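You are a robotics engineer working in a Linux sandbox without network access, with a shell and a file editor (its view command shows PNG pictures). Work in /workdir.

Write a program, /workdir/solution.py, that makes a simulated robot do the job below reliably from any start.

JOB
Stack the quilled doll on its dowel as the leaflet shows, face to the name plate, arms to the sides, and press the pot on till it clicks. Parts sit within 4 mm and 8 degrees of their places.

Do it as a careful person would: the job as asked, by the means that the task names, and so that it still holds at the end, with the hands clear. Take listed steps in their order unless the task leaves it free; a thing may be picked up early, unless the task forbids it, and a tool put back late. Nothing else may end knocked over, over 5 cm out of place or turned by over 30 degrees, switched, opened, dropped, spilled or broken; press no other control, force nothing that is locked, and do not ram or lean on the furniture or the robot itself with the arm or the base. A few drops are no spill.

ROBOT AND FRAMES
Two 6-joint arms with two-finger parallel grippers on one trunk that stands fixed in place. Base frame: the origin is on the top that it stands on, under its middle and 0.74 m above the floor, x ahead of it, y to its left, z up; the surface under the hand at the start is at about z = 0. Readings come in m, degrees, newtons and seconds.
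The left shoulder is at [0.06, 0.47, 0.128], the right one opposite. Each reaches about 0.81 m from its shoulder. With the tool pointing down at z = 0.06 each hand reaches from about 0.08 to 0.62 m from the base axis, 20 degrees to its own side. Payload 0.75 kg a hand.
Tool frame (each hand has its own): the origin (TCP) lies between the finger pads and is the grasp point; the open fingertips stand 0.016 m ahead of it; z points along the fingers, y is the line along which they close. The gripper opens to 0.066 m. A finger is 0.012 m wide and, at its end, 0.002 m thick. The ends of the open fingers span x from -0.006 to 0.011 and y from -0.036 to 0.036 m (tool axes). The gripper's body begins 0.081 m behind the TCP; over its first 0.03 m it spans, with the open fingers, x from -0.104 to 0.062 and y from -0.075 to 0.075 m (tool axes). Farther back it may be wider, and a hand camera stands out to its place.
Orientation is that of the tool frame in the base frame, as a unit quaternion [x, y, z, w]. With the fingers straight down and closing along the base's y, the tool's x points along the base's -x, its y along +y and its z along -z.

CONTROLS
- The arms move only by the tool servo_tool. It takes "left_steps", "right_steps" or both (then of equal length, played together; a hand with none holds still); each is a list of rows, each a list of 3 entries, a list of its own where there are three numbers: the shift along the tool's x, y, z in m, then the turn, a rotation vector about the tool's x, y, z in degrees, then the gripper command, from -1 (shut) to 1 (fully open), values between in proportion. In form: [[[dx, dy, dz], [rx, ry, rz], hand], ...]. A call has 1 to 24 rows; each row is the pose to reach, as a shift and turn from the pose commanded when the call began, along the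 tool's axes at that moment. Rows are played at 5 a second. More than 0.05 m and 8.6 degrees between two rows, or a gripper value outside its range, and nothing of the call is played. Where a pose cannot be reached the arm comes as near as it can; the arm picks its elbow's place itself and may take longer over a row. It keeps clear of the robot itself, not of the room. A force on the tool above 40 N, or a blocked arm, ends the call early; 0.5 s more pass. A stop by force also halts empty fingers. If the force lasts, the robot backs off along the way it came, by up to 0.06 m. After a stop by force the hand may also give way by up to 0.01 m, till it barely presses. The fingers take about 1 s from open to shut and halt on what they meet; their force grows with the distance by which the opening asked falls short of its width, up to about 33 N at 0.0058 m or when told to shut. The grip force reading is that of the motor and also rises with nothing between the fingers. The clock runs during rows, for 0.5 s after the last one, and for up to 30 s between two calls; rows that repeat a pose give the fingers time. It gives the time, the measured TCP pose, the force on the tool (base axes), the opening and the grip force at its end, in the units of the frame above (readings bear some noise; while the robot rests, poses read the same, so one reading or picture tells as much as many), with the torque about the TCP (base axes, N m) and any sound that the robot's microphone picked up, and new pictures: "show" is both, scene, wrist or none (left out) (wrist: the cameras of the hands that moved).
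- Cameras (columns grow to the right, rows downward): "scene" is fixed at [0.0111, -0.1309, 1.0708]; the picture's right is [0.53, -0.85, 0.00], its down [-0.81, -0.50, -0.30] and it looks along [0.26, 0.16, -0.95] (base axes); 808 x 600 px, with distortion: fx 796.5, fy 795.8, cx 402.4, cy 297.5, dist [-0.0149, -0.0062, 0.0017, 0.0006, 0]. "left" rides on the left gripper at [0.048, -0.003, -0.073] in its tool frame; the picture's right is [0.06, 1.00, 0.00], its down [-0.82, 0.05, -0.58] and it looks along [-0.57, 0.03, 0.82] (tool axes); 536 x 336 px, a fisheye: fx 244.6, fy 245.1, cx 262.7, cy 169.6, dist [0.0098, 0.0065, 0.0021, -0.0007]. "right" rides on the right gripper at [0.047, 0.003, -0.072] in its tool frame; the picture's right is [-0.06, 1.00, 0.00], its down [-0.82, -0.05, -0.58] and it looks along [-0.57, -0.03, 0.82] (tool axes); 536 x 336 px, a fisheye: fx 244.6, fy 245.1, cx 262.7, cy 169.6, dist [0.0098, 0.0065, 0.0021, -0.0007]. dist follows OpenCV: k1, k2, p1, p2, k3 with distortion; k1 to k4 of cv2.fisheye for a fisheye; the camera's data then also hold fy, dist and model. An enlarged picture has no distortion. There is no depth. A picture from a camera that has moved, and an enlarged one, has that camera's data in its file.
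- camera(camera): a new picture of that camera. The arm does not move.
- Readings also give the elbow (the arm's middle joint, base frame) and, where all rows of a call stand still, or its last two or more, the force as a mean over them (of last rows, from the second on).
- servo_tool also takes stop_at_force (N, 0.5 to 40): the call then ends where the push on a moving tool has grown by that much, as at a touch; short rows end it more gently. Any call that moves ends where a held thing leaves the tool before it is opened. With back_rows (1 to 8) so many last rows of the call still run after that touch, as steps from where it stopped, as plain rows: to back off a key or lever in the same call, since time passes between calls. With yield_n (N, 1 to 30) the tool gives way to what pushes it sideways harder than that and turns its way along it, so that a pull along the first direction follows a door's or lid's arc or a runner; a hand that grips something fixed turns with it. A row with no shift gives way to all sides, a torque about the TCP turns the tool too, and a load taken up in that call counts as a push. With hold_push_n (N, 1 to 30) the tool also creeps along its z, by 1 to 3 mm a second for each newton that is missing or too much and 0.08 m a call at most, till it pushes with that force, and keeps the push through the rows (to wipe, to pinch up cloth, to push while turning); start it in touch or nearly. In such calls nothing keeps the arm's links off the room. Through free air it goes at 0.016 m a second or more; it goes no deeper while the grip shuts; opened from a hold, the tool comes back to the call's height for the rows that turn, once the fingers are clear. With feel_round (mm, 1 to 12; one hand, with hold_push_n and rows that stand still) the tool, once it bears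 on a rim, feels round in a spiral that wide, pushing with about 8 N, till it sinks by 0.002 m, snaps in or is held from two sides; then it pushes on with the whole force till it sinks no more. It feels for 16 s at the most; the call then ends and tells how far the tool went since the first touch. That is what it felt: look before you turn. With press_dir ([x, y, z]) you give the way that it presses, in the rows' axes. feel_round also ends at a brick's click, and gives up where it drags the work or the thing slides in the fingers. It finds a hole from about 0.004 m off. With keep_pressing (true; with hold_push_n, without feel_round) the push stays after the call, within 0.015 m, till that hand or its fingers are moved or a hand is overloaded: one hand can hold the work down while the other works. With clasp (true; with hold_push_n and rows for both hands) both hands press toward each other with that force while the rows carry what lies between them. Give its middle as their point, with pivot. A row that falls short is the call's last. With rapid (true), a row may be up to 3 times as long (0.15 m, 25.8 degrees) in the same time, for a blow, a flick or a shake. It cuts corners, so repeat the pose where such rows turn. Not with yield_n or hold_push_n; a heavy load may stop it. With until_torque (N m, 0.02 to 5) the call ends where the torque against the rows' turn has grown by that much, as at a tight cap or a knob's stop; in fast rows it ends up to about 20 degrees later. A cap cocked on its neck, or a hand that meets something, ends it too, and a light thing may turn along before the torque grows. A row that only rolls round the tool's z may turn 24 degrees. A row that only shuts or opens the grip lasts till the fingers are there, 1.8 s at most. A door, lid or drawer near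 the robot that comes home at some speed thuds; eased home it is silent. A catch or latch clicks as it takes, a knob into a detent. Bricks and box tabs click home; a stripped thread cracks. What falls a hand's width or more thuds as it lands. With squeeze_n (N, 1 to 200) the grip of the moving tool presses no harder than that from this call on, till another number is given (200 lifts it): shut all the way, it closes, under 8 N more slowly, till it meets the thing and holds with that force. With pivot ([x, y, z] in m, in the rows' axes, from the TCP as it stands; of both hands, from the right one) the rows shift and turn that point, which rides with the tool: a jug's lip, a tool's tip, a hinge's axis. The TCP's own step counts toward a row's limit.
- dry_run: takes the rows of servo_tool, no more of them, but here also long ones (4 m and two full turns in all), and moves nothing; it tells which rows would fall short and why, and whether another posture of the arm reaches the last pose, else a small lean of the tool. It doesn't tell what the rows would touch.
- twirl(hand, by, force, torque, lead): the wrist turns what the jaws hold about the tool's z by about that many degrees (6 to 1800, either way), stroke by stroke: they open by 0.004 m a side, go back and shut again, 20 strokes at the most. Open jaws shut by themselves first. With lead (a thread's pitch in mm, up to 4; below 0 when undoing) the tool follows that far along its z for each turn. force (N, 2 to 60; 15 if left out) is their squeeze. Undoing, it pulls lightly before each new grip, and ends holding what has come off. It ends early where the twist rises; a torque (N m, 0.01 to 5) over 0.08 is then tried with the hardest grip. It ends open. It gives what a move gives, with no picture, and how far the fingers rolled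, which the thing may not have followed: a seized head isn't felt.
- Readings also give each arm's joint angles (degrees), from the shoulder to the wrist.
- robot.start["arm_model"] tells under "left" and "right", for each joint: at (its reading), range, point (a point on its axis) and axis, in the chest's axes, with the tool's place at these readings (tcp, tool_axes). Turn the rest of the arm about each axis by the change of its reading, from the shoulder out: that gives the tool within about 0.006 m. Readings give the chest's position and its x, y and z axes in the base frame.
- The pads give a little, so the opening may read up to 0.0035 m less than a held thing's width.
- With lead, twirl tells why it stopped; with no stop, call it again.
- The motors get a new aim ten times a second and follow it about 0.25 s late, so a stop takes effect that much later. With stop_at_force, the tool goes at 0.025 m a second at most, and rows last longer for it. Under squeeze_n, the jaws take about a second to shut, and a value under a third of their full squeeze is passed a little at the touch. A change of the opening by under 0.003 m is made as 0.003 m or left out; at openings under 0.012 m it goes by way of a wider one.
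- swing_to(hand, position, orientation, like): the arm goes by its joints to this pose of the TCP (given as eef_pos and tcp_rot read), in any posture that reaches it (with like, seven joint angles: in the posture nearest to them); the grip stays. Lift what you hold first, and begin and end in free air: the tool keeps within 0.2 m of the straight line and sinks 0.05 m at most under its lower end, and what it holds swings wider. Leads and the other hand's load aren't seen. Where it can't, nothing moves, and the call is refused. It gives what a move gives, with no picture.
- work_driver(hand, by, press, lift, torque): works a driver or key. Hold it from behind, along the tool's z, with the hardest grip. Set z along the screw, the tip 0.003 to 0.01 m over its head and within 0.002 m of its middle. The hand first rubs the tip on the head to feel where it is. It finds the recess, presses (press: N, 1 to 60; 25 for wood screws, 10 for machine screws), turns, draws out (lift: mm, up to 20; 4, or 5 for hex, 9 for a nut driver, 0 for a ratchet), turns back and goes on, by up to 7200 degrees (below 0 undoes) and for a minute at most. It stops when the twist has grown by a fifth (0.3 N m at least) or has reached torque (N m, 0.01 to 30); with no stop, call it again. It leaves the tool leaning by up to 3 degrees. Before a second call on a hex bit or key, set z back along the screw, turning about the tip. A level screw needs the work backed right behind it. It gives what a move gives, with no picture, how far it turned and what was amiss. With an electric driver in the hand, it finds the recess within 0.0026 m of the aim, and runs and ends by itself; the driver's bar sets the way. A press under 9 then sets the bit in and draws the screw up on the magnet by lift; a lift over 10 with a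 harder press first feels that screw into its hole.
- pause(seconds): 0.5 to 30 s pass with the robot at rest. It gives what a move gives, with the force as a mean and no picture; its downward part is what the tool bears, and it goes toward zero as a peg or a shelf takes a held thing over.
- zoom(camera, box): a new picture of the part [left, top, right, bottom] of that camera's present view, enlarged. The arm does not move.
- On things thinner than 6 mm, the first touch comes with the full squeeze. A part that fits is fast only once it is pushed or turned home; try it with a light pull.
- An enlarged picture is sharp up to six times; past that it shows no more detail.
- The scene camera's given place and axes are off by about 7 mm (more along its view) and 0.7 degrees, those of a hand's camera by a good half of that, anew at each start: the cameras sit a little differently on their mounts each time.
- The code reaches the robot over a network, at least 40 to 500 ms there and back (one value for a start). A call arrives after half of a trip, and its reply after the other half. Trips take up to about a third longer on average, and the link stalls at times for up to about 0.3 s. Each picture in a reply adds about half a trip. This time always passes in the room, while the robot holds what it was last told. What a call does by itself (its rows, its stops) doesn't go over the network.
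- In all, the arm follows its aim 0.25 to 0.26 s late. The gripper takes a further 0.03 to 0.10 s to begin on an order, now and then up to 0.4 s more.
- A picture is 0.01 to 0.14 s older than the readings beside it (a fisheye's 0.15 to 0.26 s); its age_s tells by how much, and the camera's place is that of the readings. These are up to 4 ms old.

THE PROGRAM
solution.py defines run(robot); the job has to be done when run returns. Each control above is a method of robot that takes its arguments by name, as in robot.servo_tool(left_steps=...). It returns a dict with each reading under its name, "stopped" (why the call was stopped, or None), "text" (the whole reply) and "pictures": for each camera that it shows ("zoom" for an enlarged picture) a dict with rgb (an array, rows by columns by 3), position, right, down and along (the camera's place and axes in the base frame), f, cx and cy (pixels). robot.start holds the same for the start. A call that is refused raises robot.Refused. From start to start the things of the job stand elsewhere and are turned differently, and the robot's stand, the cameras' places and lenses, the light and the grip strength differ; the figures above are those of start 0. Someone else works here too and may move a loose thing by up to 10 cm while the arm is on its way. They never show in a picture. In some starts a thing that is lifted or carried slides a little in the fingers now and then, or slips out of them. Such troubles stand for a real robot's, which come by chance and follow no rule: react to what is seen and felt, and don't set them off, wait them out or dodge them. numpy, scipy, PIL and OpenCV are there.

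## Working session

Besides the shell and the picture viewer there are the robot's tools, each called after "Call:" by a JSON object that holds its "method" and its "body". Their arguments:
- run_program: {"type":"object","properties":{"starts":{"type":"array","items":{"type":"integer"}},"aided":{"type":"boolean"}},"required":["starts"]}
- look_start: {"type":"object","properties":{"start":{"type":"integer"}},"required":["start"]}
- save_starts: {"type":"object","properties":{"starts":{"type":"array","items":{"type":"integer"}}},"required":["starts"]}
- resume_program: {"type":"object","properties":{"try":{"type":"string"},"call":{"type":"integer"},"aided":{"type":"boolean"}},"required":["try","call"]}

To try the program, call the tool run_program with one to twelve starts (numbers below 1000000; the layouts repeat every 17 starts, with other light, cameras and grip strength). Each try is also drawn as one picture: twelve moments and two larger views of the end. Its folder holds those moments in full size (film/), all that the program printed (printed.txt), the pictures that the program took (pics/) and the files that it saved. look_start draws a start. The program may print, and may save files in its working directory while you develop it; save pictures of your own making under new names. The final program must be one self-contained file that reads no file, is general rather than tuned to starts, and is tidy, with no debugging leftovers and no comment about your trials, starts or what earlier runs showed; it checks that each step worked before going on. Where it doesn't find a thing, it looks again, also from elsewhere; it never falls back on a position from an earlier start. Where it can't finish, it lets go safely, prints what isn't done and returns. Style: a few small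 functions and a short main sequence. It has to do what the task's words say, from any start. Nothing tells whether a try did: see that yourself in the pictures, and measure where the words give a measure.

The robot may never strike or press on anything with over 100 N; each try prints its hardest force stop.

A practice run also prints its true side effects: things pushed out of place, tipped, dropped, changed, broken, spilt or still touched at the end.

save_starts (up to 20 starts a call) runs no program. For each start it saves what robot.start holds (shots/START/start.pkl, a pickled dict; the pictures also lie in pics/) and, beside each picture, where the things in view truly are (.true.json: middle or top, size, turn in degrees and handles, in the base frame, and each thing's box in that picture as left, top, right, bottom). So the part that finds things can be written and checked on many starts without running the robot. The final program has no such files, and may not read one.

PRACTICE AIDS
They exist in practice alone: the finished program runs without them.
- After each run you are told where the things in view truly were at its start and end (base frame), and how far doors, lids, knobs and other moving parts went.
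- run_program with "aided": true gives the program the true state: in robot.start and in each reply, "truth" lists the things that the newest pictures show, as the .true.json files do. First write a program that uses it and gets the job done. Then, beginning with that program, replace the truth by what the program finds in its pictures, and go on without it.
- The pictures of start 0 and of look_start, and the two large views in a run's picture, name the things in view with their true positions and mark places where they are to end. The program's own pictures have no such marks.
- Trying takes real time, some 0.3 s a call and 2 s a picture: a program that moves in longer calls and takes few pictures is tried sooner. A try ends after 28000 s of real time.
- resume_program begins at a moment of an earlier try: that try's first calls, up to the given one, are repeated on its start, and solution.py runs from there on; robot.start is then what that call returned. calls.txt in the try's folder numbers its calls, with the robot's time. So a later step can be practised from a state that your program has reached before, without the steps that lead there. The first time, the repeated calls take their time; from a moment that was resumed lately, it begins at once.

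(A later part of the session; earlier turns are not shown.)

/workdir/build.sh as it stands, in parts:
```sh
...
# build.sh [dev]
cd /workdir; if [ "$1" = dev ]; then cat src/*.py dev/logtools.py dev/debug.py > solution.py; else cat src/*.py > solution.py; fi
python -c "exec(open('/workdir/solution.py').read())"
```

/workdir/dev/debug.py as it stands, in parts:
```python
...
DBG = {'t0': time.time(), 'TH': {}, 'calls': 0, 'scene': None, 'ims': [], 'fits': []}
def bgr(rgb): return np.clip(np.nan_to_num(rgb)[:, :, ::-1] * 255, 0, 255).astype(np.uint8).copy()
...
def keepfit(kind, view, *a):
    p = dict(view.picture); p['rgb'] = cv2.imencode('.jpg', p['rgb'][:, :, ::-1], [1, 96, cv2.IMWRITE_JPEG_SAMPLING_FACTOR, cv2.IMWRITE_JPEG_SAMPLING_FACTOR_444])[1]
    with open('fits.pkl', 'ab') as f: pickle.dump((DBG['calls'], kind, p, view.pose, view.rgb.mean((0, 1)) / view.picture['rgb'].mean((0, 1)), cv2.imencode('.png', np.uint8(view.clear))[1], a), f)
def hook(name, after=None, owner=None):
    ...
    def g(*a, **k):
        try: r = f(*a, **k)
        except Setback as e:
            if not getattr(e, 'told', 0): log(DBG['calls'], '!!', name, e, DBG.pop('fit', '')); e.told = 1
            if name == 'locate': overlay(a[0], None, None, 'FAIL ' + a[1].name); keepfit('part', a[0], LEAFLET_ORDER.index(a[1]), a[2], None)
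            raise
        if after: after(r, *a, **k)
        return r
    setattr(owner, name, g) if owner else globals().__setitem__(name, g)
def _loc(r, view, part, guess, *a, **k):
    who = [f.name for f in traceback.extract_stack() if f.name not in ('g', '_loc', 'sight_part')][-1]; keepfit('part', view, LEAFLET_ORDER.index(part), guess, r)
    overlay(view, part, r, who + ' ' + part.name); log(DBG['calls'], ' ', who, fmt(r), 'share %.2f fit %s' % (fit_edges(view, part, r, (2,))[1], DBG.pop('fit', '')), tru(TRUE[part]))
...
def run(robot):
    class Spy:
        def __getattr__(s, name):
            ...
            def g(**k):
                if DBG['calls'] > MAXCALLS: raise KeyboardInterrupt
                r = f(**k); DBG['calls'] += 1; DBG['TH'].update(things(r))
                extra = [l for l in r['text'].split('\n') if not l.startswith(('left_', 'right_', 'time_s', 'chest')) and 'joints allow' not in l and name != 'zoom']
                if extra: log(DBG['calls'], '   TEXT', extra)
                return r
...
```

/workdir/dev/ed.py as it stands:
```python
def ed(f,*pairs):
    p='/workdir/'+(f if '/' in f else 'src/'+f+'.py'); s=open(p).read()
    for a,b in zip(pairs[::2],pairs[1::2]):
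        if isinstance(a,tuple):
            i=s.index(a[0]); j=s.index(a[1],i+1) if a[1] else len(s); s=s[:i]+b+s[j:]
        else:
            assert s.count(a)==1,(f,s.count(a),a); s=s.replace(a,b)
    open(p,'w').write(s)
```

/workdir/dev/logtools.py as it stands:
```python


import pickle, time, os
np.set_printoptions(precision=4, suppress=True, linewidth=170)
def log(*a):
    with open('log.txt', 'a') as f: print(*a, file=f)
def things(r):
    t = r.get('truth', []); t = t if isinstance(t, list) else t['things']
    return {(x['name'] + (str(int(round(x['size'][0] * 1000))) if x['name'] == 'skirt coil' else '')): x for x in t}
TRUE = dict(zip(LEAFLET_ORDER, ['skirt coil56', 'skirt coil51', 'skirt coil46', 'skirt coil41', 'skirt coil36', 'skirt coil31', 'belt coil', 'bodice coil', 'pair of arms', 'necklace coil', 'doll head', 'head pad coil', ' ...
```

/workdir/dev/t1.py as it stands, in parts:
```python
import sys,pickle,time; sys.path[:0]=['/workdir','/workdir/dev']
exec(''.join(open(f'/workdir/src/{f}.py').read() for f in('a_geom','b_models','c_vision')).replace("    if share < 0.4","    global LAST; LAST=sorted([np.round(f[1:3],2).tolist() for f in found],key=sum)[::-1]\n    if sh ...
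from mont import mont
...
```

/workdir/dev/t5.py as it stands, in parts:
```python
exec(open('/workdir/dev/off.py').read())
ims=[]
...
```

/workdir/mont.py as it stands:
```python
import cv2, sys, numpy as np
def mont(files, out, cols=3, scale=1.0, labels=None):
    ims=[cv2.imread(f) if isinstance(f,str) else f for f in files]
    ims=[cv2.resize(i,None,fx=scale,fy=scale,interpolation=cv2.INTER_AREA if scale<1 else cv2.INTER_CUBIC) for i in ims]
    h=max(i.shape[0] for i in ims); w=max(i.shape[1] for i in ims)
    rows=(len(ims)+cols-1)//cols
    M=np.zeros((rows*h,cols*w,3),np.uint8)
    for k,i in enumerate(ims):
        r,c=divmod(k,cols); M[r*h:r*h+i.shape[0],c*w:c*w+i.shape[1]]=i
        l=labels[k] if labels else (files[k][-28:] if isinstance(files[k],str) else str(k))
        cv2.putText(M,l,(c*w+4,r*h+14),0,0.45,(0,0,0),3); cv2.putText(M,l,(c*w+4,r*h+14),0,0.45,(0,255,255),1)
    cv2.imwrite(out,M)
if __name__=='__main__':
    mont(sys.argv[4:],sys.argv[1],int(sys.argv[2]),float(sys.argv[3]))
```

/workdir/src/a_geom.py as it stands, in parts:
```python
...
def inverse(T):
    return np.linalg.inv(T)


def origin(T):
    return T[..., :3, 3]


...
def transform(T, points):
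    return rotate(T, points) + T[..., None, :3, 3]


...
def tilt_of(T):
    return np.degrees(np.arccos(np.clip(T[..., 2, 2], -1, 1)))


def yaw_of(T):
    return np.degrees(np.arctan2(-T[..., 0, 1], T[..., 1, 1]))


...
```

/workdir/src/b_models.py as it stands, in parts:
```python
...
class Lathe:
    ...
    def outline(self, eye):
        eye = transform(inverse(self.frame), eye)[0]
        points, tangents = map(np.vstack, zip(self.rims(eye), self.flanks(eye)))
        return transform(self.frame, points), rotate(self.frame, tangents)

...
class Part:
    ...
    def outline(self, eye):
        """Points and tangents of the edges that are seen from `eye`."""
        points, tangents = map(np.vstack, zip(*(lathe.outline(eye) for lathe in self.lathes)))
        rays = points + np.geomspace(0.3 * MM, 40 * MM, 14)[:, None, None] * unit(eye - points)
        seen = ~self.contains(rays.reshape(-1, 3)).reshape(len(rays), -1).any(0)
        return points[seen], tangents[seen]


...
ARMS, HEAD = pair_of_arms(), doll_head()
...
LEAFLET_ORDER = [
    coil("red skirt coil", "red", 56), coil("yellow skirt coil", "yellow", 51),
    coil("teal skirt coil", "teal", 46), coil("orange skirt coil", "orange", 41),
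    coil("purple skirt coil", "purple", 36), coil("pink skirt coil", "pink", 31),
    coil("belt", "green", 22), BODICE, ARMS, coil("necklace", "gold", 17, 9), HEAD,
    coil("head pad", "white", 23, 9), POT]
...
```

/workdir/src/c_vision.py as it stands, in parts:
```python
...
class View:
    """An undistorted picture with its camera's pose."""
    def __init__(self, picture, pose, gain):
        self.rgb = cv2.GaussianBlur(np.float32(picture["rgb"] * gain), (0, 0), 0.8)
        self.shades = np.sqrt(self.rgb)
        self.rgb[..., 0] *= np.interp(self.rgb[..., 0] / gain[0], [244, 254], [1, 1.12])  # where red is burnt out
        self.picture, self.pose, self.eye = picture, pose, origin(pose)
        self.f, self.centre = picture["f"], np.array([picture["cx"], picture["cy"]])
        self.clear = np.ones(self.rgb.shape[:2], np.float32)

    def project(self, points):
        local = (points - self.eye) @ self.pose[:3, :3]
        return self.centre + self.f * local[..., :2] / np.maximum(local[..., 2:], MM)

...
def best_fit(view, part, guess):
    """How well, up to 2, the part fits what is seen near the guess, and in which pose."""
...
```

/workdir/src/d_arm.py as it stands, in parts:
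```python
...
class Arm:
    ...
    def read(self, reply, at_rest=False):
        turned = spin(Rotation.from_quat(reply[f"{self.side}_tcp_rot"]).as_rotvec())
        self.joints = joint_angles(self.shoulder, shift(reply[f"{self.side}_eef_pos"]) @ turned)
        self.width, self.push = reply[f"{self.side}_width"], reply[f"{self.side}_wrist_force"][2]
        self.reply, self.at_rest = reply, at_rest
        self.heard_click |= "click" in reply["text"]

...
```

Call:
{"method": "run_program", "body": {"starts": [13,1,5,9], "aided": true}}

```text
start 13: the program ran to its end; ended at 152 s after 94 calls; force stops 0; side effects: none; picture: runs/015_start13/film.png
truly, at the start (base frame, m): doll stand middle [0.264, -0.066, 0.09], turned -82.0 degrees; skirt coil middle [0.192, 0.282, 0.005], turned -4.0 degrees; skirt coil middle [0.225, 0.062, 0.013], turned -90.0 degrees; skirt coil middle [0.324, 0.261, 0.005], turned 151.0 degrees; skirt coil middle [0.077, 0.1, 0.005], turned -131.0 degrees; skirt coil middle [0.285, 0.175, 0.013], turned 71.0 degrees; skirt coil middle [0.226, 0.179, 0.013], turned 35.0 degrees; belt coil middle [0.256, -0.182, 0.013], turned -150.0 degrees; bodice coil middle [0.282, -0.419, 0.01], turned -161.0 degrees; pair of arms middle [0.389, -0.257, 0.026], turned -176.0 degrees; necklace coil middle [0.192, -0.428, 0.005], turned -31.0 degrees; doll head middle [0.352, -0.313, 0.021], turned -169.0 degrees; head pad coil middle [0.335, -0.199, 0.013], turned 166.0 degrees; water pot middle [0.29, -0.26, 0.024], turned -90.0 degrees; board of skirt coils middle [0.29, 0.11, 0.004], turned -90.0 degrees; doll leaflet middle [0.537, 0.037, 0.133], turned -89.0 degrees
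truly, at the end (base frame, m): doll stand middle [0.264, -0.066, 0.09], turned -82.0 degrees; skirt coil middle [0.192, 0.282, 0.005], turned -4.0 degrees; skirt coil middle [0.225, 0.062, 0.013], turned -90.0 degrees; skirt coil middle [0.324, 0.261, 0.005], turned 151.0 degrees; skirt coil middle [0.077, 0.1, 0.005], turned -131.0 degrees; skirt coil middle [0.285, 0.175, 0.013], turned 71.0 degrees; skirt coil middle [0.226, 0.179, 0.013], turned 35.0 degrees; belt coil middle [0.256, -0.182, 0.013], turned -150.0 degrees; bodice coil middle [0.282, -0.419, 0.01], turned -161.0 degrees; pair of arms middle [0.389, -0.257, 0.026], turned -176.0 degrees; necklace coil middle [0.192, -0.428, 0.005], turned -31.0 degrees; doll head middle [0.352, -0.313, 0.021], turned -169.0 degrees; head pad coil middle [0.335, -0.199, 0.013], turned 166.0 degrees; water pot middle [0.29, -0.26, 0.024], turned -90.0 degrees; board of skirt coils middle [0.29, 0.11, 0.004], turned -90.0 degrees; board of doll parts middle [0.29, -0.26, 0.004], turned -90.0 degrees
EXC

start 1: the program ran to its end; ended at 268 s after 178 calls; force stops 0; side effects: none; picture: runs/015_start1/film.png
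truly, at the start (base frame, m): doll stand middle [0.2, -0.075, 0.09], turned -90.0 degrees; skirt coil middle [0.152, 0.266, 0.005], turned -127.0 degrees; skirt coil middle [0.162, 0.085, 0.013], turned 61.0 degrees; skirt coil middle [0.322, 0.075, 0.013], turned -143.0 degrees; skirt coil middle [0.234, 0.253, 0.005], turned 154.0 degrees; skirt coil middle [0.073, 0.088, 0.005], turned -97.0 degrees; skirt coil middle [0.152, 0.171, 0.013], turned -156.0 degrees; belt coil middle [0.161, -0.153, 0.005], turned 159.0 degrees; bodice coil middle [0.316, -0.124, 0.01], turned -180.0 degrees; pair of arms middle [0.419, -0.338, 0.018], turned 69.0 degrees; necklace coil middle [0.221, -0.317, 0.013], turned -153.0 degrees; doll head middle [0.254, -0.451, 0.013], turned -24.0 degrees; head pad coil middle [0.325, 0.0, 0.005], turned -61.0 degrees; water pot middle [0.259, -0.279, 0.024], turned -89.0 degrees; doll leaflet middle [0.505, 0.057, 0.133], turned -83.0 degrees; board of skirt coils middle [0.24, 0.11, 0.004], turned -90.0 degrees
truly, at the end (base frame, m): doll stand middle [0.2, -0.076, 0.09], turned -90.0 degrees; skirt coil middle [0.2, -0.076, 0.029], turned -66.0 degrees; skirt coil middle [0.162, 0.085, 0.013], turned 61.0 degrees; skirt coil middle [0.322, 0.075, 0.013], turned -143.0 degrees; skirt coil middle [0.234, 0.253, 0.005], turned 154.0 degrees; skirt coil middle [0.073, 0.088, 0.005], turned -97.0 degrees; skirt coil middle [0.152, 0.171, 0.013], turned -156.0 degrees; belt coil middle [0.161, -0.153, 0.005], turned 159.0 degrees; bodice coil middle [0.316, -0.124, 0.01], turned -180.0 degrees; pair of arms middle [0.419, -0.338, 0.018], turned 69.0 degrees; necklace coil middle [0.221, -0.317, 0.013], turned -153.0 degrees; doll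 head middle [0.254, -0.451, 0.013], turned -24.0 degrees; head pad coil middle [0.325, 0.0, 0.005], turned -61.0 degrees; water pot middle [0.259, -0.279, 0.024], turned -89.0 degrees; board of doll parts middle [0.259, -0.279, 0.004], turned -89.0 degrees; doll leaflet middle [0.505, 0.057, 0.133], turned -83.0 degrees
EXC

start 5: the program ran to its end; ended at 266 s after 158 calls; force stops 0; side effects: doll skirt red is still touched; picture: runs/015_start5/film.png
truly, at the start (base frame, m): doll stand middle [0.287, -0.027, 0.09], turned -102.0 degrees; skirt coil middle [0.423, 0.205, 0.013], turned 59.0 degrees; skirt coil middle [0.169, 0.124, 0.005], turned -161.0 degrees; skirt coil middle [0.421, 0.299, 0.005], turned -12.0 degrees; skirt coil middle [0.285, 0.176, 0.013], turned 76.0 degrees; skirt coil middle [0.39, 0.009, 0.005], turned -143.0 degrees; skirt coil middle [0.319, 0.31, 0.005], turned -79.0 degrees; belt coil middle [0.295, -0.146, 0.013], turned 38.0 degrees; bodice coil middle [0.282, -0.257, 0.018], turned 134.0 degrees; pair of arms middle [0.421, -0.263, 0.026], turned 93.0 degrees; necklace coil middle [0.481, -0.178, 0.005], turned 132.0 degrees; doll head middle [0.385, 0.079, 0.021], turned 33.0 degrees; head pad coil middle [0.343, -0.122, 0.013], turned 146.0 degrees; water pot middle [0.34, -0.21, 0.024], turned -90.0 degrees; board of doll parts middle [0.34, -0.21, 0.004], turned -90.0 degrees; board of skirt coils middle [0.34, 0.16, 0.004], turned -90.0 degrees
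truly, at the end (base frame, m): doll stand middle [0.229, 0.001, 0.09], turned -106.0 degrees; skirt coil middle [0.377, 0.117, 0.13], turned -113.0 degrees; skirt coil middle [0.169, 0.124, 0.005], turned -161.0 degrees; skirt coil middle [0.421, 0.299, 0.005], turned -12.0 degrees; skirt coil middle [0.285, 0.176, 0.013], turned 76.0 degrees; skirt coil middle [0.39, 0.009, 0.005], turned -143.0 degrees; skirt coil middle [0.319, 0.31, 0.005], turned -79.0 degrees; belt coil middle [0.295, -0.146, 0.013], turned 38.0 degrees; bodice coil middle [0.282, -0.257, 0.018], turned 134.0 degrees; pair of arms middle [0.421, -0.263, 0.026], turned 93.0 degrees; doll head middle [0.385, 0.079, 0.021], turned 33.0 degrees; head pad coil middle [0.343, -0.122, 0.013], turned 146.0 degrees; water pot middle [0.34, -0.21, 0.024], turned -90.0 degrees; board of skirt coils middle [0.34, 0.16, 0.004], turned -90.0 degrees; doll leaflet middle [0.597, 0.133, 0.133], turned -91.0 degrees; board of doll parts middle [0.34, -0.21, 0.004], turned -90.0 degrees
EXC

start 9: the program ran to its end; ended at 138 s after 93 calls; force stops 0; side effects: none; picture: runs/015_start9/film.png
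truly, at the start (base frame, m): doll stand middle [0.191, -0.005, 0.09], turned -89.0 degrees; skirt coil middle [0.27, 0.319, 0.005], turned 169.0 degrees; skirt coil middle [0.142, 0.108, 0.013], turned 122.0 degrees; skirt coil middle [0.339, 0.008, 0.005], turned -87.0 degrees; skirt coil middle [0.009, 0.144, 0.005], turned 129.0 degrees; skirt coil middle [0.188, 0.337, 0.005], turned -151.0 degrees; skirt coil middle [0.284, 0.188, 0.013], turned 17.0 degrees; belt coil middle [0.086, -0.121, 0.005], turned 160.0 degrees; bodice coil middle [0.29, -0.059, 0.01], turned 116.0 degrees; pair of arms middle [0.307, -0.193, 0.026], turned 71.0 degrees; necklace coil middle [0.239, -0.143, 0.013], turned 157.0 degrees; doll head middle [0.489, -0.132, 0.013], turned -63.0 degrees; head pad coil middle [0.213, -0.304, 0.013], turned -101.0 degrees; water pot middle [0.24, -0.21, 0.024], turned -90.0 degrees; doll leaflet middle [0.485, 0.122, 0.133], turned -90.0 degrees; board of skirt coils middle [0.24, 0.16, 0.004], turned -90.0 degrees
truly, at the end (base frame, m): doll stand middle [0.191, -0.005, 0.09], turned -89.0 degrees; skirt coil middle [0.27, 0.319, 0.005], turned 169.0 degrees; skirt coil middle [0.142, 0.108, 0.013], turned 122.0 degrees; skirt coil middle [0.339, 0.008, 0.005], turned -87.0 degrees; skirt coil middle [0.009, 0.144, 0.005], turned 129.0 degrees; skirt coil middle [0.188, 0.337, 0.005], turned -151.0 degrees; skirt coil middle [0.284, 0.188, 0.013], turned 17.0 degrees; belt coil middle [0.086, -0.121, 0.005], turned 160.0 degrees; bodice coil middle [0.29, -0.059, 0.01], turned 116.0 degrees; pair of arms middle [0.307, -0.193, 0.026], turned 71.0 degrees; necklace coil middle [0.239, -0.143, 0.013], turned 157.0 degrees; doll head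 middle [0.489, -0.132, 0.013], turned -63.0 degrees; head pad coil middle [0.213, -0.304, 0.013], turned -101.0 degrees; water pot middle [0.24, -0.21, 0.024], turned -90.0 degrees; board of skirt coils middle [0.24, 0.16, 0.004], turned -90.0 degrees; doll leaflet middle [0.485, 0.122, 0.133], turned -90.0 degrees
EXC
```

```bash
cd /workdir; for s in 13 1 5 9; do echo == $s; grep -v "line z\|\^\^\|try: r = f\|in g$" runs/015_start$s/log.txt | cut -c1-170 | tail -32; done
```

```text
== 13
cal [-1.4 -0.2  0.   4.5  0.8 -0.1] [-3.3 -1.6  8.5] [1.6 0.4 1. ]
cal [ 2.3  0.1 -0.2 -5.2 -1.   4.8] [3.5 6.4 5.8] [3.4 0.2 0.9]
84 map leaflet (437.0 38.7 0.0) t0.0 y2.0 stand (263.5 -63.0 0.0) t0.0 y-171.0 {'red': [[190, 284]], 'yellow': [[221, 64]], 'teal': [[320, 263]], 'orange': [[77, 104], [2
87   stand (264.5 -65.4 0.0) t0.0 y-171.7 tilt 0.7 share 0.63 [264 -66  90] t0 y-172
92   examine (190.1 285.6 5.0) t0.3 y-0.0 share 0.83 fit [1.8] [192 282   5] t0 y-94
  File "solution.py", line 1107, in examine
    arm = go_and_face(scene, origin(guess), [0.17, 0.22], next(scene.sides), part)
  File "solution.py", line 935, in go_and_face
    bring(scene, arm, pose)
  File "solution.py", line 916, in bring
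    travel(scene, arm, goal)
  File "solution.py", line 908, in travel
    arm.swing(out[i], back[k], end)
  File "solution.py", line 602, in swing
    self.follow(rows[first:first + 24])
  File "solution.py", line 588, in follow
    self.servo((inverse(poses[0]) @ shift(leads) @ poses)[1:], **options)
  File "solution.py", line 574, in servo
    self.read(self.robot.servo_tool(**{f"{self.side}_steps": rows}, **options))
    r = f(**k); DBG['calls'] += 1; DBG['TH'].update(things(r))
Refused: row 1 steps farther than a row can; nothing moved

real time 180 cpu 18
== 1
143   approach (147.2 262.6 5.3) t0.7 y-0.0 share 0.91 fit [1.92] [152 266   5] t0 y143
150   measure_hold (148.3 262.9 44.9) t1.9 y-0.4 share 0.91 fit [1.91] [153 267  45] t1 y143
      hold [-1.8  0.1 12.5] axis [40.9 -0. ] w 0.0546 16.1
154   measure_hold (155.9 -126.9 197.9) t0.1 y60.1 share 0.91 fit [1.92] [ 163 -123  199] t1 y-156
      hold [-1.9  0.2 12.5] axis [40.7  0. ] w 0.0546 16.5
155   stand (193.0 -79.2 0.0) t0.0 y179.6 tilt 0.5 share 0.92 [200 -75  90] t0 y-180
159   measure_hold (193.9 -78.7 198.7) t0.3 y60.5 share 0.91 fit [1.91] [201 -75 200] t1 y-156
      hold [-1.9  0.1 12.5] axis [41.   0.1] w 0.0546 16.2
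166   measure_hold (193.3 -79.7 179.3) t0.7 y60.7 share 0.91 fit [1.92] [200 -76 181] t1 y-156
      hold [-1.9  0.2 12.5] axis [41.  0.] w 0.0546 16.4
  File "solution.py", line 1107, in examine
    arm = go_and_face(scene, origin(guess), [0.17, 0.22], next(scene.sides), part)
  File "solution.py", line 935, in go_and_face
    bring(scene, arm, pose)
  File "solution.py", line 916, in bring
    travel(scene, arm, goal)
  File "solution.py", line 908, in travel
    arm.swing(out[i], back[k], end)
  File "solution.py", line 602, in swing
    self.follow(rows[first:first + 24])
  File "solution.py", line 588, in follow
    self.servo((inverse(poses[0]) @ shift(leads) @ poses)[1:], **options)
  File "solution.py", line 574, in servo
    self.read(self.robot.servo_tool(**{f"{self.side}_steps": rows}, **options))
    r = f(**k); DBG['calls'] += 1; DBG['TH'].update(things(r))
Refused: row 1 steps farther than a row can; nothing moved

real time 323 cpu 40
== 5
121   examine (281.8 -256.9 24.1) t0.3 y-0.0 share 0.85 fit [1.82, 1.08] [ 282 -257   18] t0 y44
124   examine (420.8 -264.0 12.2) t0.8 y2.6 share 0.57 fit [1.53, 1.41] [ 421 -263   26] t0 y3
127   examine (481.0 -179.3 4.8) t0.4 y-0.0 share 0.83 fit [1.72] [ 481 -178    5] t0 y42
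131   examine (388.9 74.0 19.8) t4.0 y-58.4 share 0.59 fit [1.56] [385  79  21] t0 y-57
135 !! locate the head pad is not in view [0.61]
137   examine (343.2 -121.6 12.6) t0.2 y0.0 share 0.76 fit [1.17] [ 343 -122   13] t0 y56
141   examine (339.8 -211.0 20.2) t1.4 y0.0 share 0.57 fit [1.67] [ 340 -210   24] t0 y-180
145   examine (423.3 203.2 13.0) t0.5 y0.0 share 0.74 fit [1.73] [423 205  13] t0 y-31
145 PLAN red skirt coil pick 1.29 left tilt 49 heading -100 [-16.  28. 107. -59.  59. -56.]
148   approach (423.5 202.6 13.3) t0.7 y0.0 share 0.73 fit [1.74] [423 205  13] t0 y-31
155   measure_hold (425.0 203.0 51.6) t1.9 y-0.1 share 0.79 fit [1.79] [425 206  51] t2 y-32
      hold [-2.   0.2 11.3] axis [49.4 -0.4] w 0.0552 13.7
  File "solution.py", line 1215, in thread_on
    carry_to_dowel(scene, arm)
  File "solution.py", line 1178, in carry_to_dowel
    travel(scene, arm, lookout(scene, arm, raised(hands[cost.argmin()], run_of(part) + 18 * MM)))
  File "solution.py", line 908, in travel
    arm.swing(out[i], back[k], end)
  File "solution.py", line 602, in swing
    self.follow(rows[first:first + 24])
  File "solution.py", line 588, in follow
    self.servo((inverse(poses[0]) @ shift(leads) @ poses)[1:], **options)
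  File "solution.py", line 574, in servo
    self.read(self.robot.servo_tool(**{f"{self.side}_steps": rows}, **options))
    r = f(**k); DBG['calls'] += 1; DBG['TH'].update(things(r))
Refused: row 1 steps farther than a row can; nothing moved

real time 324 cpu 41
== 9
cal [-0.3  0.3  0.6  3.3  2.  -1.6] [-4.2  3.3  9.8] [ 1.9 -0.1 -0.4]
cal [-0.7  0.3  0.1  5.1 -1.6 -2.1] [-0.6  2.6 -4.4] [ 1.7  0.1 -0.8]
84 map leaflet (380.0 130.2 0.0) t0.0 y2.0 stand (188.5 4.5 0.0) t0.0 y-177.0 {'red': [[262, 322]], 'yellow': [[137, 112]], 'teal': [[335, 14]], 'orange': [[8, 145], [241
85    TEXT ['head pan, tilt: [11.0, 59.7]']
86    TEXT ['head pan, tilt: [11.0, 59.7]']
87   stand (189.2 -0.2 0.0) t0.0 y-178.3 tilt 0.5 share 0.79 [191  -5  90] t0 y-179
89    TEXT ['head pan, tilt: [11.0, 59.7]']
90    TEXT ['head pan, tilt: [11.0, 59.7]']
91   examine (261.9 325.4 3.2) t0.6 y0.0 share 0.84 fit [1.8] [270 319   5] t0 y79
92    TEXT ['head pan, tilt: [11.0, 59.7]']
  File "solution.py", line 1107, in examine
    arm = go_and_face(scene, origin(guess), [0.17, 0.22], next(scene.sides), part)
  File "solution.py", line 935, in go_and_face
    bring(scene, arm, pose)
  File "solution.py", line 916, in bring
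    travel(scene, arm, goal)
  File "solution.py", line 908, in travel
    arm.swing(out[i], back[k], end)
  File "solution.py", line 602, in swing
    self.follow(rows[first:first + 24])
  File "solution.py", line 588, in follow
    self.servo((inverse(poses[0]) @ shift(leads) @ poses)[1:], **options)
  File "solution.py", line 574, in servo
    self.read(self.robot.servo_tool(**{f"{self.side}_steps": rows}, **options))
    r = f(**k); DBG['calls'] += 1; DBG['TH'].update(things(r))
Refused: row 1 steps farther than a row can; nothing moved

real time 173 cpu 19
```

```bash
cd /workdir && grep -n "head pan" runs/*/log.txt | cut -c1-100 | head; sed -n 80,93p runs/015_start9/calls.txt | cut -c1-250; python - <<'E'
import pickle
for s in (0,9,13):
    st=pickle.load(open(f'/workdir/shots/{s}/start.pkl','rb')); print(st['text'][-400:]); print({k:v for k,v in st['pictures']['scene'].items() if k!='rgb'})
E
```

```text
runs/015_start9/log.txt:1:1    TEXT ['head pan, tilt: [11.0, 59.7]']
runs/015_start9/log.txt:3:2    TEXT ['head pan, tilt: [11.0, 59.7]']
runs/015_start9/log.txt:5:3    TEXT ['head pan, tilt: [11.0, 59.7]']
runs/015_start9/log.txt:6:4    TEXT ['head pan, tilt: [11.0, 59.7]']
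runs/015_start9/log.txt:7:8    TEXT ['head pan, tilt: [11.0, 59.7]']
runs/015_start9/log.txt:8:9    TEXT ['head pan, tilt: [11.0, 59.7]']
runs/015_start9/log.txt:9:13    TEXT ['head pan, tilt: [11.0, 59.7]']
runs/015_start9/log.txt:10:14    TEXT ['head pan, tilt: [11.0, 59.7]']
runs/015_start9/log.txt:11:18    TEXT ['head pan, tilt: [11.0, 59.7]']
runs/015_start9/log.txt:12:19    TEXT ['head pan, tilt: [11.0, 59.7]']
80 95.7 s pause
81 96.0 s zoom
82 96.6 s zoom
83 97.0 s zoom
84 102.4 s servo_tool
85 122.7 s servo_tool
86 124.0 s pause
87 124.3 s zoom
88 124.8 s zoom
89 129.6 s servo_tool
90 130.9 s pause
91 131.2 s zoom
92 137.4 s servo_tool
os: [0.3571, -0.2158, 0.2169]
right_tcp_rot: [-0.003, 1.0, -0.007, -0.009]
right_wrist_force: [0.0, 0.1, -0.2]
right_moment: [0.01, -0.04, 0.01]
right_width: 0.066
right_gripper_force: 0.1
right_joint angles: [40.5, 6.9, 0.0, 83.4, 0.1, 90.9, 40.2]
right_elbow: [0.1331, -0.4079, 0.4192]
chest position: [-0.0002, 0.0001, 0.1278]
chest axes: [[1.0, 0.0004, 0.0], [-0.0004, 1.0, 0.0], [0.0, 0.0, 1.0]]
{'position': array([ 0.0111, -0.1309,  1.0708]), 'right': array([ 0.5283, -0.8491,  0.    ]), 'down': array([-0.8093, -0.5035, -0.3027]), 'along': array([ 0.257 ,  0.1599, -0.9531]), 'f': 796.5, 'cx': 402.4, 'cy': 297.5, 'fy': 795.8, 'dist': array([-0.0149, -0.0062,  0.0017,  0.0006,  0.    ]), 'model': 'radial', 'age_s': 0.104}
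0.3204]
right_tcp_rot: [-0.002, 1.0, -0.008, -0.006]
right_wrist_force: [-0.5, -0.3, -0.4]
right_moment: [0.03, -0.03, -0.03]
right_width: 0.066
right_gripper_force: 0.1
right_joint angles: [49.0, -1.5, 0.0, 73.9, 0.0, 108.7, 48.7]
right_elbow: [0.094, -0.4309, 0.4288]
chest position: [0.0, 0.0001, 0.1281]
chest axes: [[1.0, 0.0, 0.0], [0.0, 1.0, 0.0], [0.0, 0.0, 1.0]]
head pan, tilt: [11.0, 59.7]
{'position': array([-0.0902,  0.0136,  0.6448]), 'right': array([ 0.1913, -0.9815,  0.    ]), 'down': array([-0.8478, -0.1652, -0.5039]), 'along': array([ 0.4946,  0.0964, -0.8637]), 'f': 379.1, 'cx': 402.4, 'cy': 297.5, 'fy': 378.8, 'dist': array([-0.0149, -0.0062,  0.0017,  0.0006,  0.    ]), 'model': 'radial', 'age_s': 0.025}
t_eef_pos: [0.3144, -0.1593, 0.2171]
right_tcp_rot: [-0.004, 1.0, -0.007, -0.007]
right_wrist_force: [0.2, 1.1, -0.2]
right_moment: [0.04, 0.0, 0.02]
right_width: 0.066
right_gripper_force: 0.1
right_joint angles: [50.6, 9.0, 0.0, 80.7, 0.2, 91.5, 50.1]
right_elbow: [0.127, -0.388, 0.4153]
chest position: [0.0001, -0.0, 0.1278]
chest axes: [[1.0, 0.0004, 0.0], [-0.0004, 1.0, 0.0], [0.0, 0.0, 1.0]]
{'position': array([-0.1902,  0.3917,  0.7956]), 'right': array([-0.6492, -0.7606,  0.    ]), 'down': array([-0.5908,  0.5042, -0.6299]), 'along': array([ 0.4791, -0.4089, -0.7767]), 'f': 764.3, 'cx': 402.4, 'cy': 297.5, 'fy': 763.5, 'dist': array([-0.0149, -0.0062,  0.0017,  0.0006,  0.    ]), 'model': 'radial', 'age_s': 0.107}
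```

View /workdir/runs/015_start9/film.png

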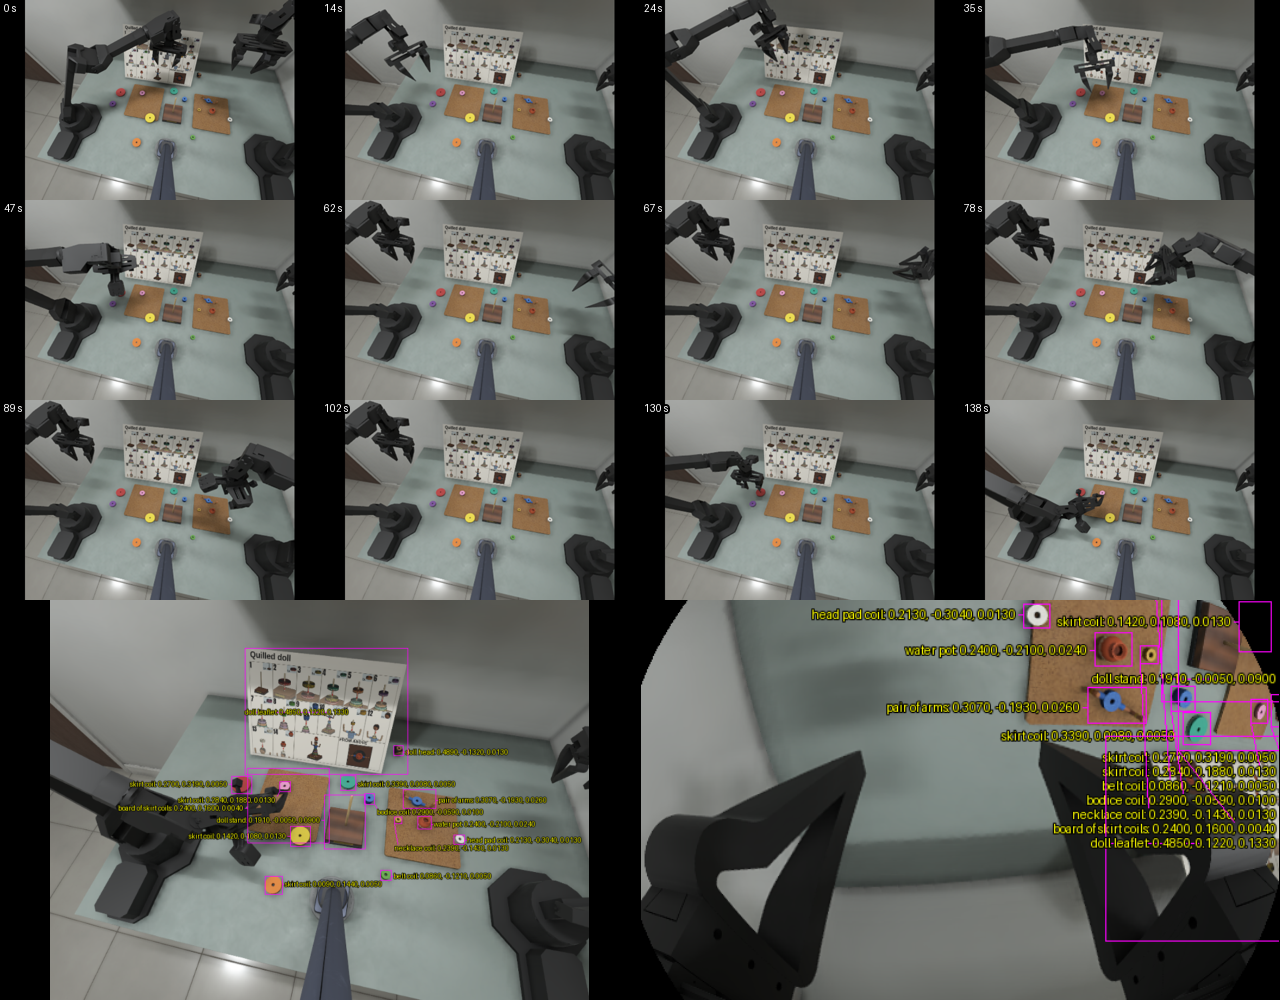

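```bash
cd /workdir && for s in 1 5; do grep -v "line z\|\^\^\|try: r = f\|in g$" runs/015_start$s/log.txt | cut -c1-150 | grep "examine\|!!" | grep -v File | head -20; done; python mont.py v/a.png 4 0.6 runs/015_start{1,5}/o_*{bodice,arms,examine_head,pot,FAIL}*.jpg
```

```text
92   examine (146.0 263.0 5.7) t0.9 y-0.0 share 0.72 fit [1.68] [152 266   5] t0 y143
96   examine (154.5 81.5 12.2) t0.5 y-0.0 share 0.82 fit [1.77] [162  85  13] t0 y-29
100   examine (314.5 70.4 11.9) t0.7 y-0.0 share 0.64 fit [1.58] [322  75  13] t0 y127
103   examine (229.4 248.6 4.6) t0.7 y0.0 share 0.74 fit [1.69] [234 253   5] t0 y64
106   examine (67.4 84.5 5.5) t0.6 y-0.0 share 0.84 fit [1.79] [73 88  5] t0 y173
109   examine (145.4 167.8 13.6) t1.2 y-0.0 share 0.79 fit [1.71] [152 171  13] t0 y114
113   examine (153.2 -156.7 4.4) t0.4 y0.0 share 0.92 fit [1.87] [ 161 -153    5] t0 y69
116   examine (306.2 -127.8 13.2) t0.6 y-0.0 share 0.78 fit [1.76, 0.71] [ 316 -124   10] t0 y90
119 !! locate the pair of arms is not in view [0.72]
121 !! locate the pair of arms is not in view [0.8]
122   examine (408.8 -342.0 3.7) t3.5 y-18.0 share 0.57 fit [1.47, 1.36] [ 419 -338   18] t0 y-21
125   examine (209.2 -315.7 8.4) t22.3 y-3.9 share 0.47 fit [1.36] [ 221 -317   13] t0 y117
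128   examine (240.2 -456.1 11.4) t1.1 y-114.9 share 0.63 fit [1.5] [ 254 -451   13] t0 y-114
132   examine (317.8 -4.8 3.2) t0.8 y-0.0 share 0.80 fit [1.44] [325   0   5] t0 y-151
136   examine (249.3 -281.4 19.0) t0.1 y-0.0 share 0.64 fit [1.61] [ 259 -279   24] t0 y-179
140   examine (146.2 261.7 5.9) t0.7 y-0.0 share 0.74 fit [1.7] [152 266   5] t0 y143
92   examine (425.4 202.2 13.5) t0.7 y0.0 share 0.74 fit [1.69] [423 205  13] t0 y-31
95   examine (170.5 121.8 2.9) t1.0 y0.0 share 0.73 fit [1.59] [169 124   5] t0 y109
98   examine (422.9 296.7 5.7) t0.6 y0.0 share 0.84 fit [1.79] [421 299   5] t0 y-102
101   examine (286.6 173.2 12.3) t0.4 y0.0 share 0.66 fit [1.56] [285 176  13] t0 y-14
105   examine (391.2 8.0 4.0) t0.3 y0.0 share 0.80 fit [1.75] [390   9   5] t0 y127
109   examine (321.1 308.5 5.4) t0.4 y0.0 share 0.63 fit [1.59] [319 310   5] t0 y-169
113   examine (295.8 -145.9 13.5) t0.3 y-0.0 share 0.79 fit [1.75] [ 295 -146   13] t0 y-52
116 !! locate the bodice is not in view [1.41, 1.45]
118 !! locate the bodice is not in view [1.4, 1.43]
121   examine (281.8 -256.9 24.1) t0.3 y-0.0 share 0.85 fit [1.82, 1.08] [ 282 -257   18] t0 y44
124   examine (420.8 -264.0 12.2) t0.8 y2.6 share 0.57 fit [1.53, 1.41] [ 421 -263   26] t0 y3
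127   examine (481.0 -179.3 4.8) t0.4 y-0.0 share 0.83 fit [1.72] [ 481 -178    5] t0 y42
131   examine (388.9 74.0 19.8) t4.0 y-58.4 share 0.59 fit [1.56] [385  79  21] t0 y-57
135 !! locate the head pad is not in view [0.61]
137   examine (343.2 -121.6 12.6) t0.2 y0.0 share 0.76 fit [1.17] [ 343 -122   13] t0 y56
141   examine (339.8 -211.0 20.2) t1.4 y0.0 share 0.57 fit [1.67] [ 340 -210   24] t0 y-180
145   examine (423.3 203.2 13.0) t0.5 y0.0 share 0.74 fit [1.73] [423 205  13] t0 y-31
```

View /workdir/v/a.png

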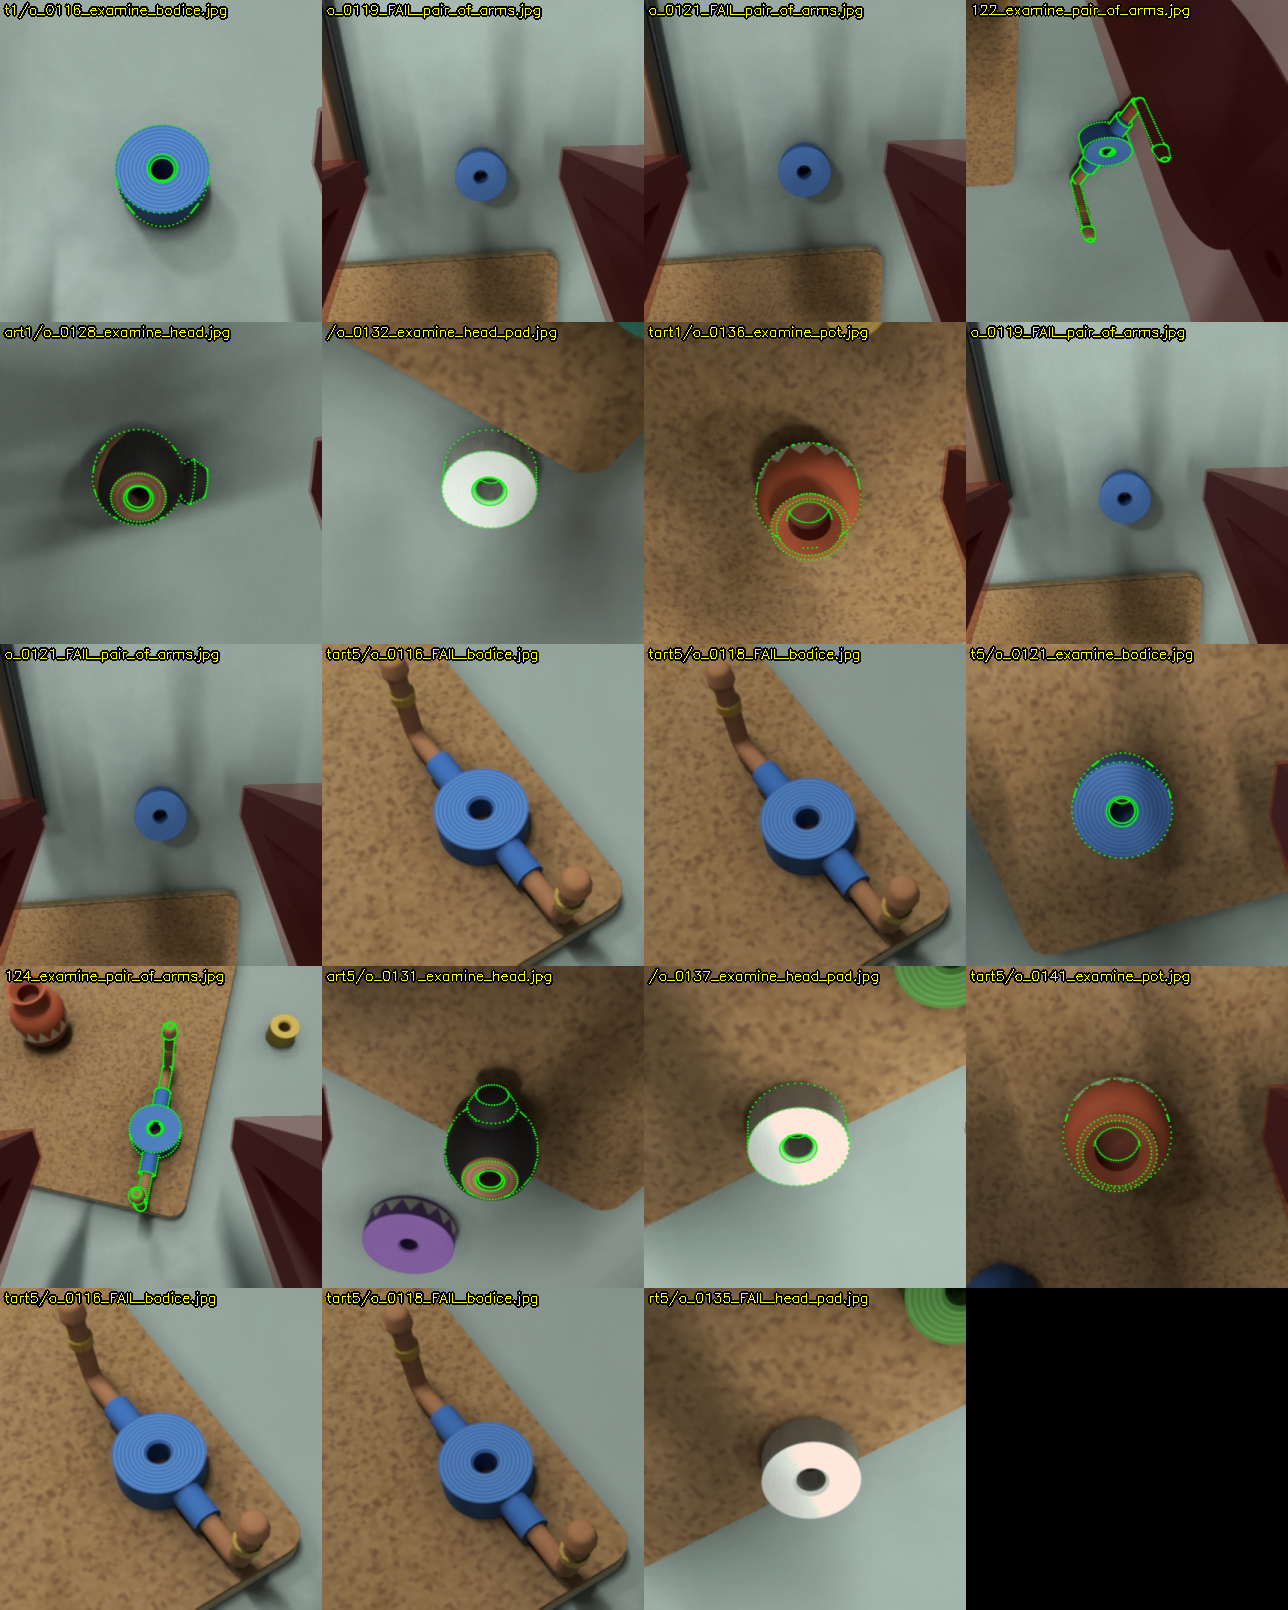

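```bash
cd /workdir && python - <<'E'
exec(open('/workdir/dev/ed.py').read())
ed('c_vision',('        self.rgb[..., 0] *= np.interp','        self.picture, self.pose'),
'''        red, green, blue = cv2.split(self.rgb)
        burnt_out = red > 250 * gain[0]
        self.rgb[..., 0] = np.where(burnt_out, np.maximum(1.2 * red - 0.2 * blue, green), red)
''')
ed('dev/debug.py',"view.rgb.mean((0, 1)) / view.picture['rgb'].mean((0, 1)), cv2.imencode('.png', np.uint8(view.clear))[1], a)","(view.shades ** 2).mean((0, 1), dtype=float) / view.picture['rgb'].mean((0, 1)), cv2.imencode('.png', np.uint8(view.clear))[1], a)",
"LEAFLET_ORDER.index(a[1]), a[2], None)","LEAFLET_ORDER.index(a[1]), a[2], None, DBG['TH'].get(TRUE[a[1]]), caller())",
"who = [f.name for f in traceback.extract_stack() if f.name not in ('g', '_loc', 'sight_part')][-1]; keepfit('part', view, LEAFLET_ORDER.index(part), guess, r)","who = caller(); keepfit('part', view, LEAFLET_ORDER.index(part), guess, r, DBG['TH'].get(TRUE[part]), who)",
"def _loc(","def caller(): return [f.name for f in traceback.extract_stack() if f.name not in ('g', '_loc', 'sight_part', 'caller')][-1]\ndef _loc(",
"'time_s', 'chest'))","'time_s', 'chest', 'head pan'))")
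open('/workdir/dev/off.py','a').write('''
def records(path):
    with open(path,'rb') as f:
        while True:
            try: yield pickle.load(f)
            except EOFError: return
def fits(pattern,kind='part',want=lambda call,a:True):
    for d in sorted(glob.glob('/workdir/runs/'+pattern)):
        if not os.path.exists(d+'/fits.pkl'): continue
        for call,k,p,pose,gain,clear,a in records(d+'/fits.pkl'):
            if k!=kind or not want(call,a): continue
            p['rgb']=cv2.imdecode(p['rgb'],1)[:,:,::-1]; v=View(p,pose,gain); v.clear=np.float32(cv2.imdecode(clear,0))
            yield d.split('/')[-1].replace('start','')+':%d'%call,v,a
def fmt(T): return '(%.1f %.1f %.1f) t%.1f y%.1f' % (*(origin(T) * 1000), tilt_of(T), yaw_of(T))
def drawn(view,shape,T,size=536,crop=True,label='',gamma=1):
    uv=view.project(transform(T,shape.outline(origin(inverse(T)@view.pose))[0]))
    c=(uv.max(0)+uv.min(0))/2 if crop else np.array([268,268]); h=np.ptp(uv,axis=0).max()*.62 if crop else 268; k=size/2/h
    im=cv2.warpAffine(bgr((view.rgb*(0.6+0.4*view.clear[...,None]))**gamma),np.array([[k,0,size/2-k*c[0]],[0,k,size/2-k*c[1]]]),(size,size),flags=cv2.INTER_CUBIC)
    for u in (uv-c)*k+size/2: cv2.circle(im,tuple(np.int32(np.clip(u,-999,9999)*16)),14,(0,255,0),-1,cv2.LINE_AA,4)
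    cv2.putText(im,label,(2,size-6),0,.45,(0,0,0),3); cv2.putText(im,label,(2,size-6),0,.45,(0,255,255),1)
    return im
''')
E
python - <<'E' 2>&1 | grep -v Warn
exec(open('/workdir/dev/off.py').read())
ims=[]
for n,v,a in fits('015_start5',want=lambda c,a:c in(116,124)):
    f,T=best_fit(v,ARMS,a[1]); print(n,f,fmt(T)); ims.append(drawn(v,ARMS,T,760,gamma=.7))
for n,v,a in fits('015_start1',want=lambda c,a:c in(122,125)):
    p=LEAFLET_ORDER[a[0]];f,T=best_fit(v,p,a[1]); print(n,f,fmt(T)); ims.append(drawn(v,p,T,760,gamma=.7))
mont(ims,'v/a.png',2,1)
E
```

```text
015_5:116 1.4469019830038927 (420.5 -264.5 14.7) t0.5 y2.4
015_5:124 1.5386227924817995 (420.9 -264.1 12.3) t0.7 y2.5
015_1:122 1.4828044321187281 (409.0 -342.4 3.5) t3.3 y161.8
015_1:125 1.3641295118384655 (209.3 -315.8 8.6) t22.2 y-31.3
```

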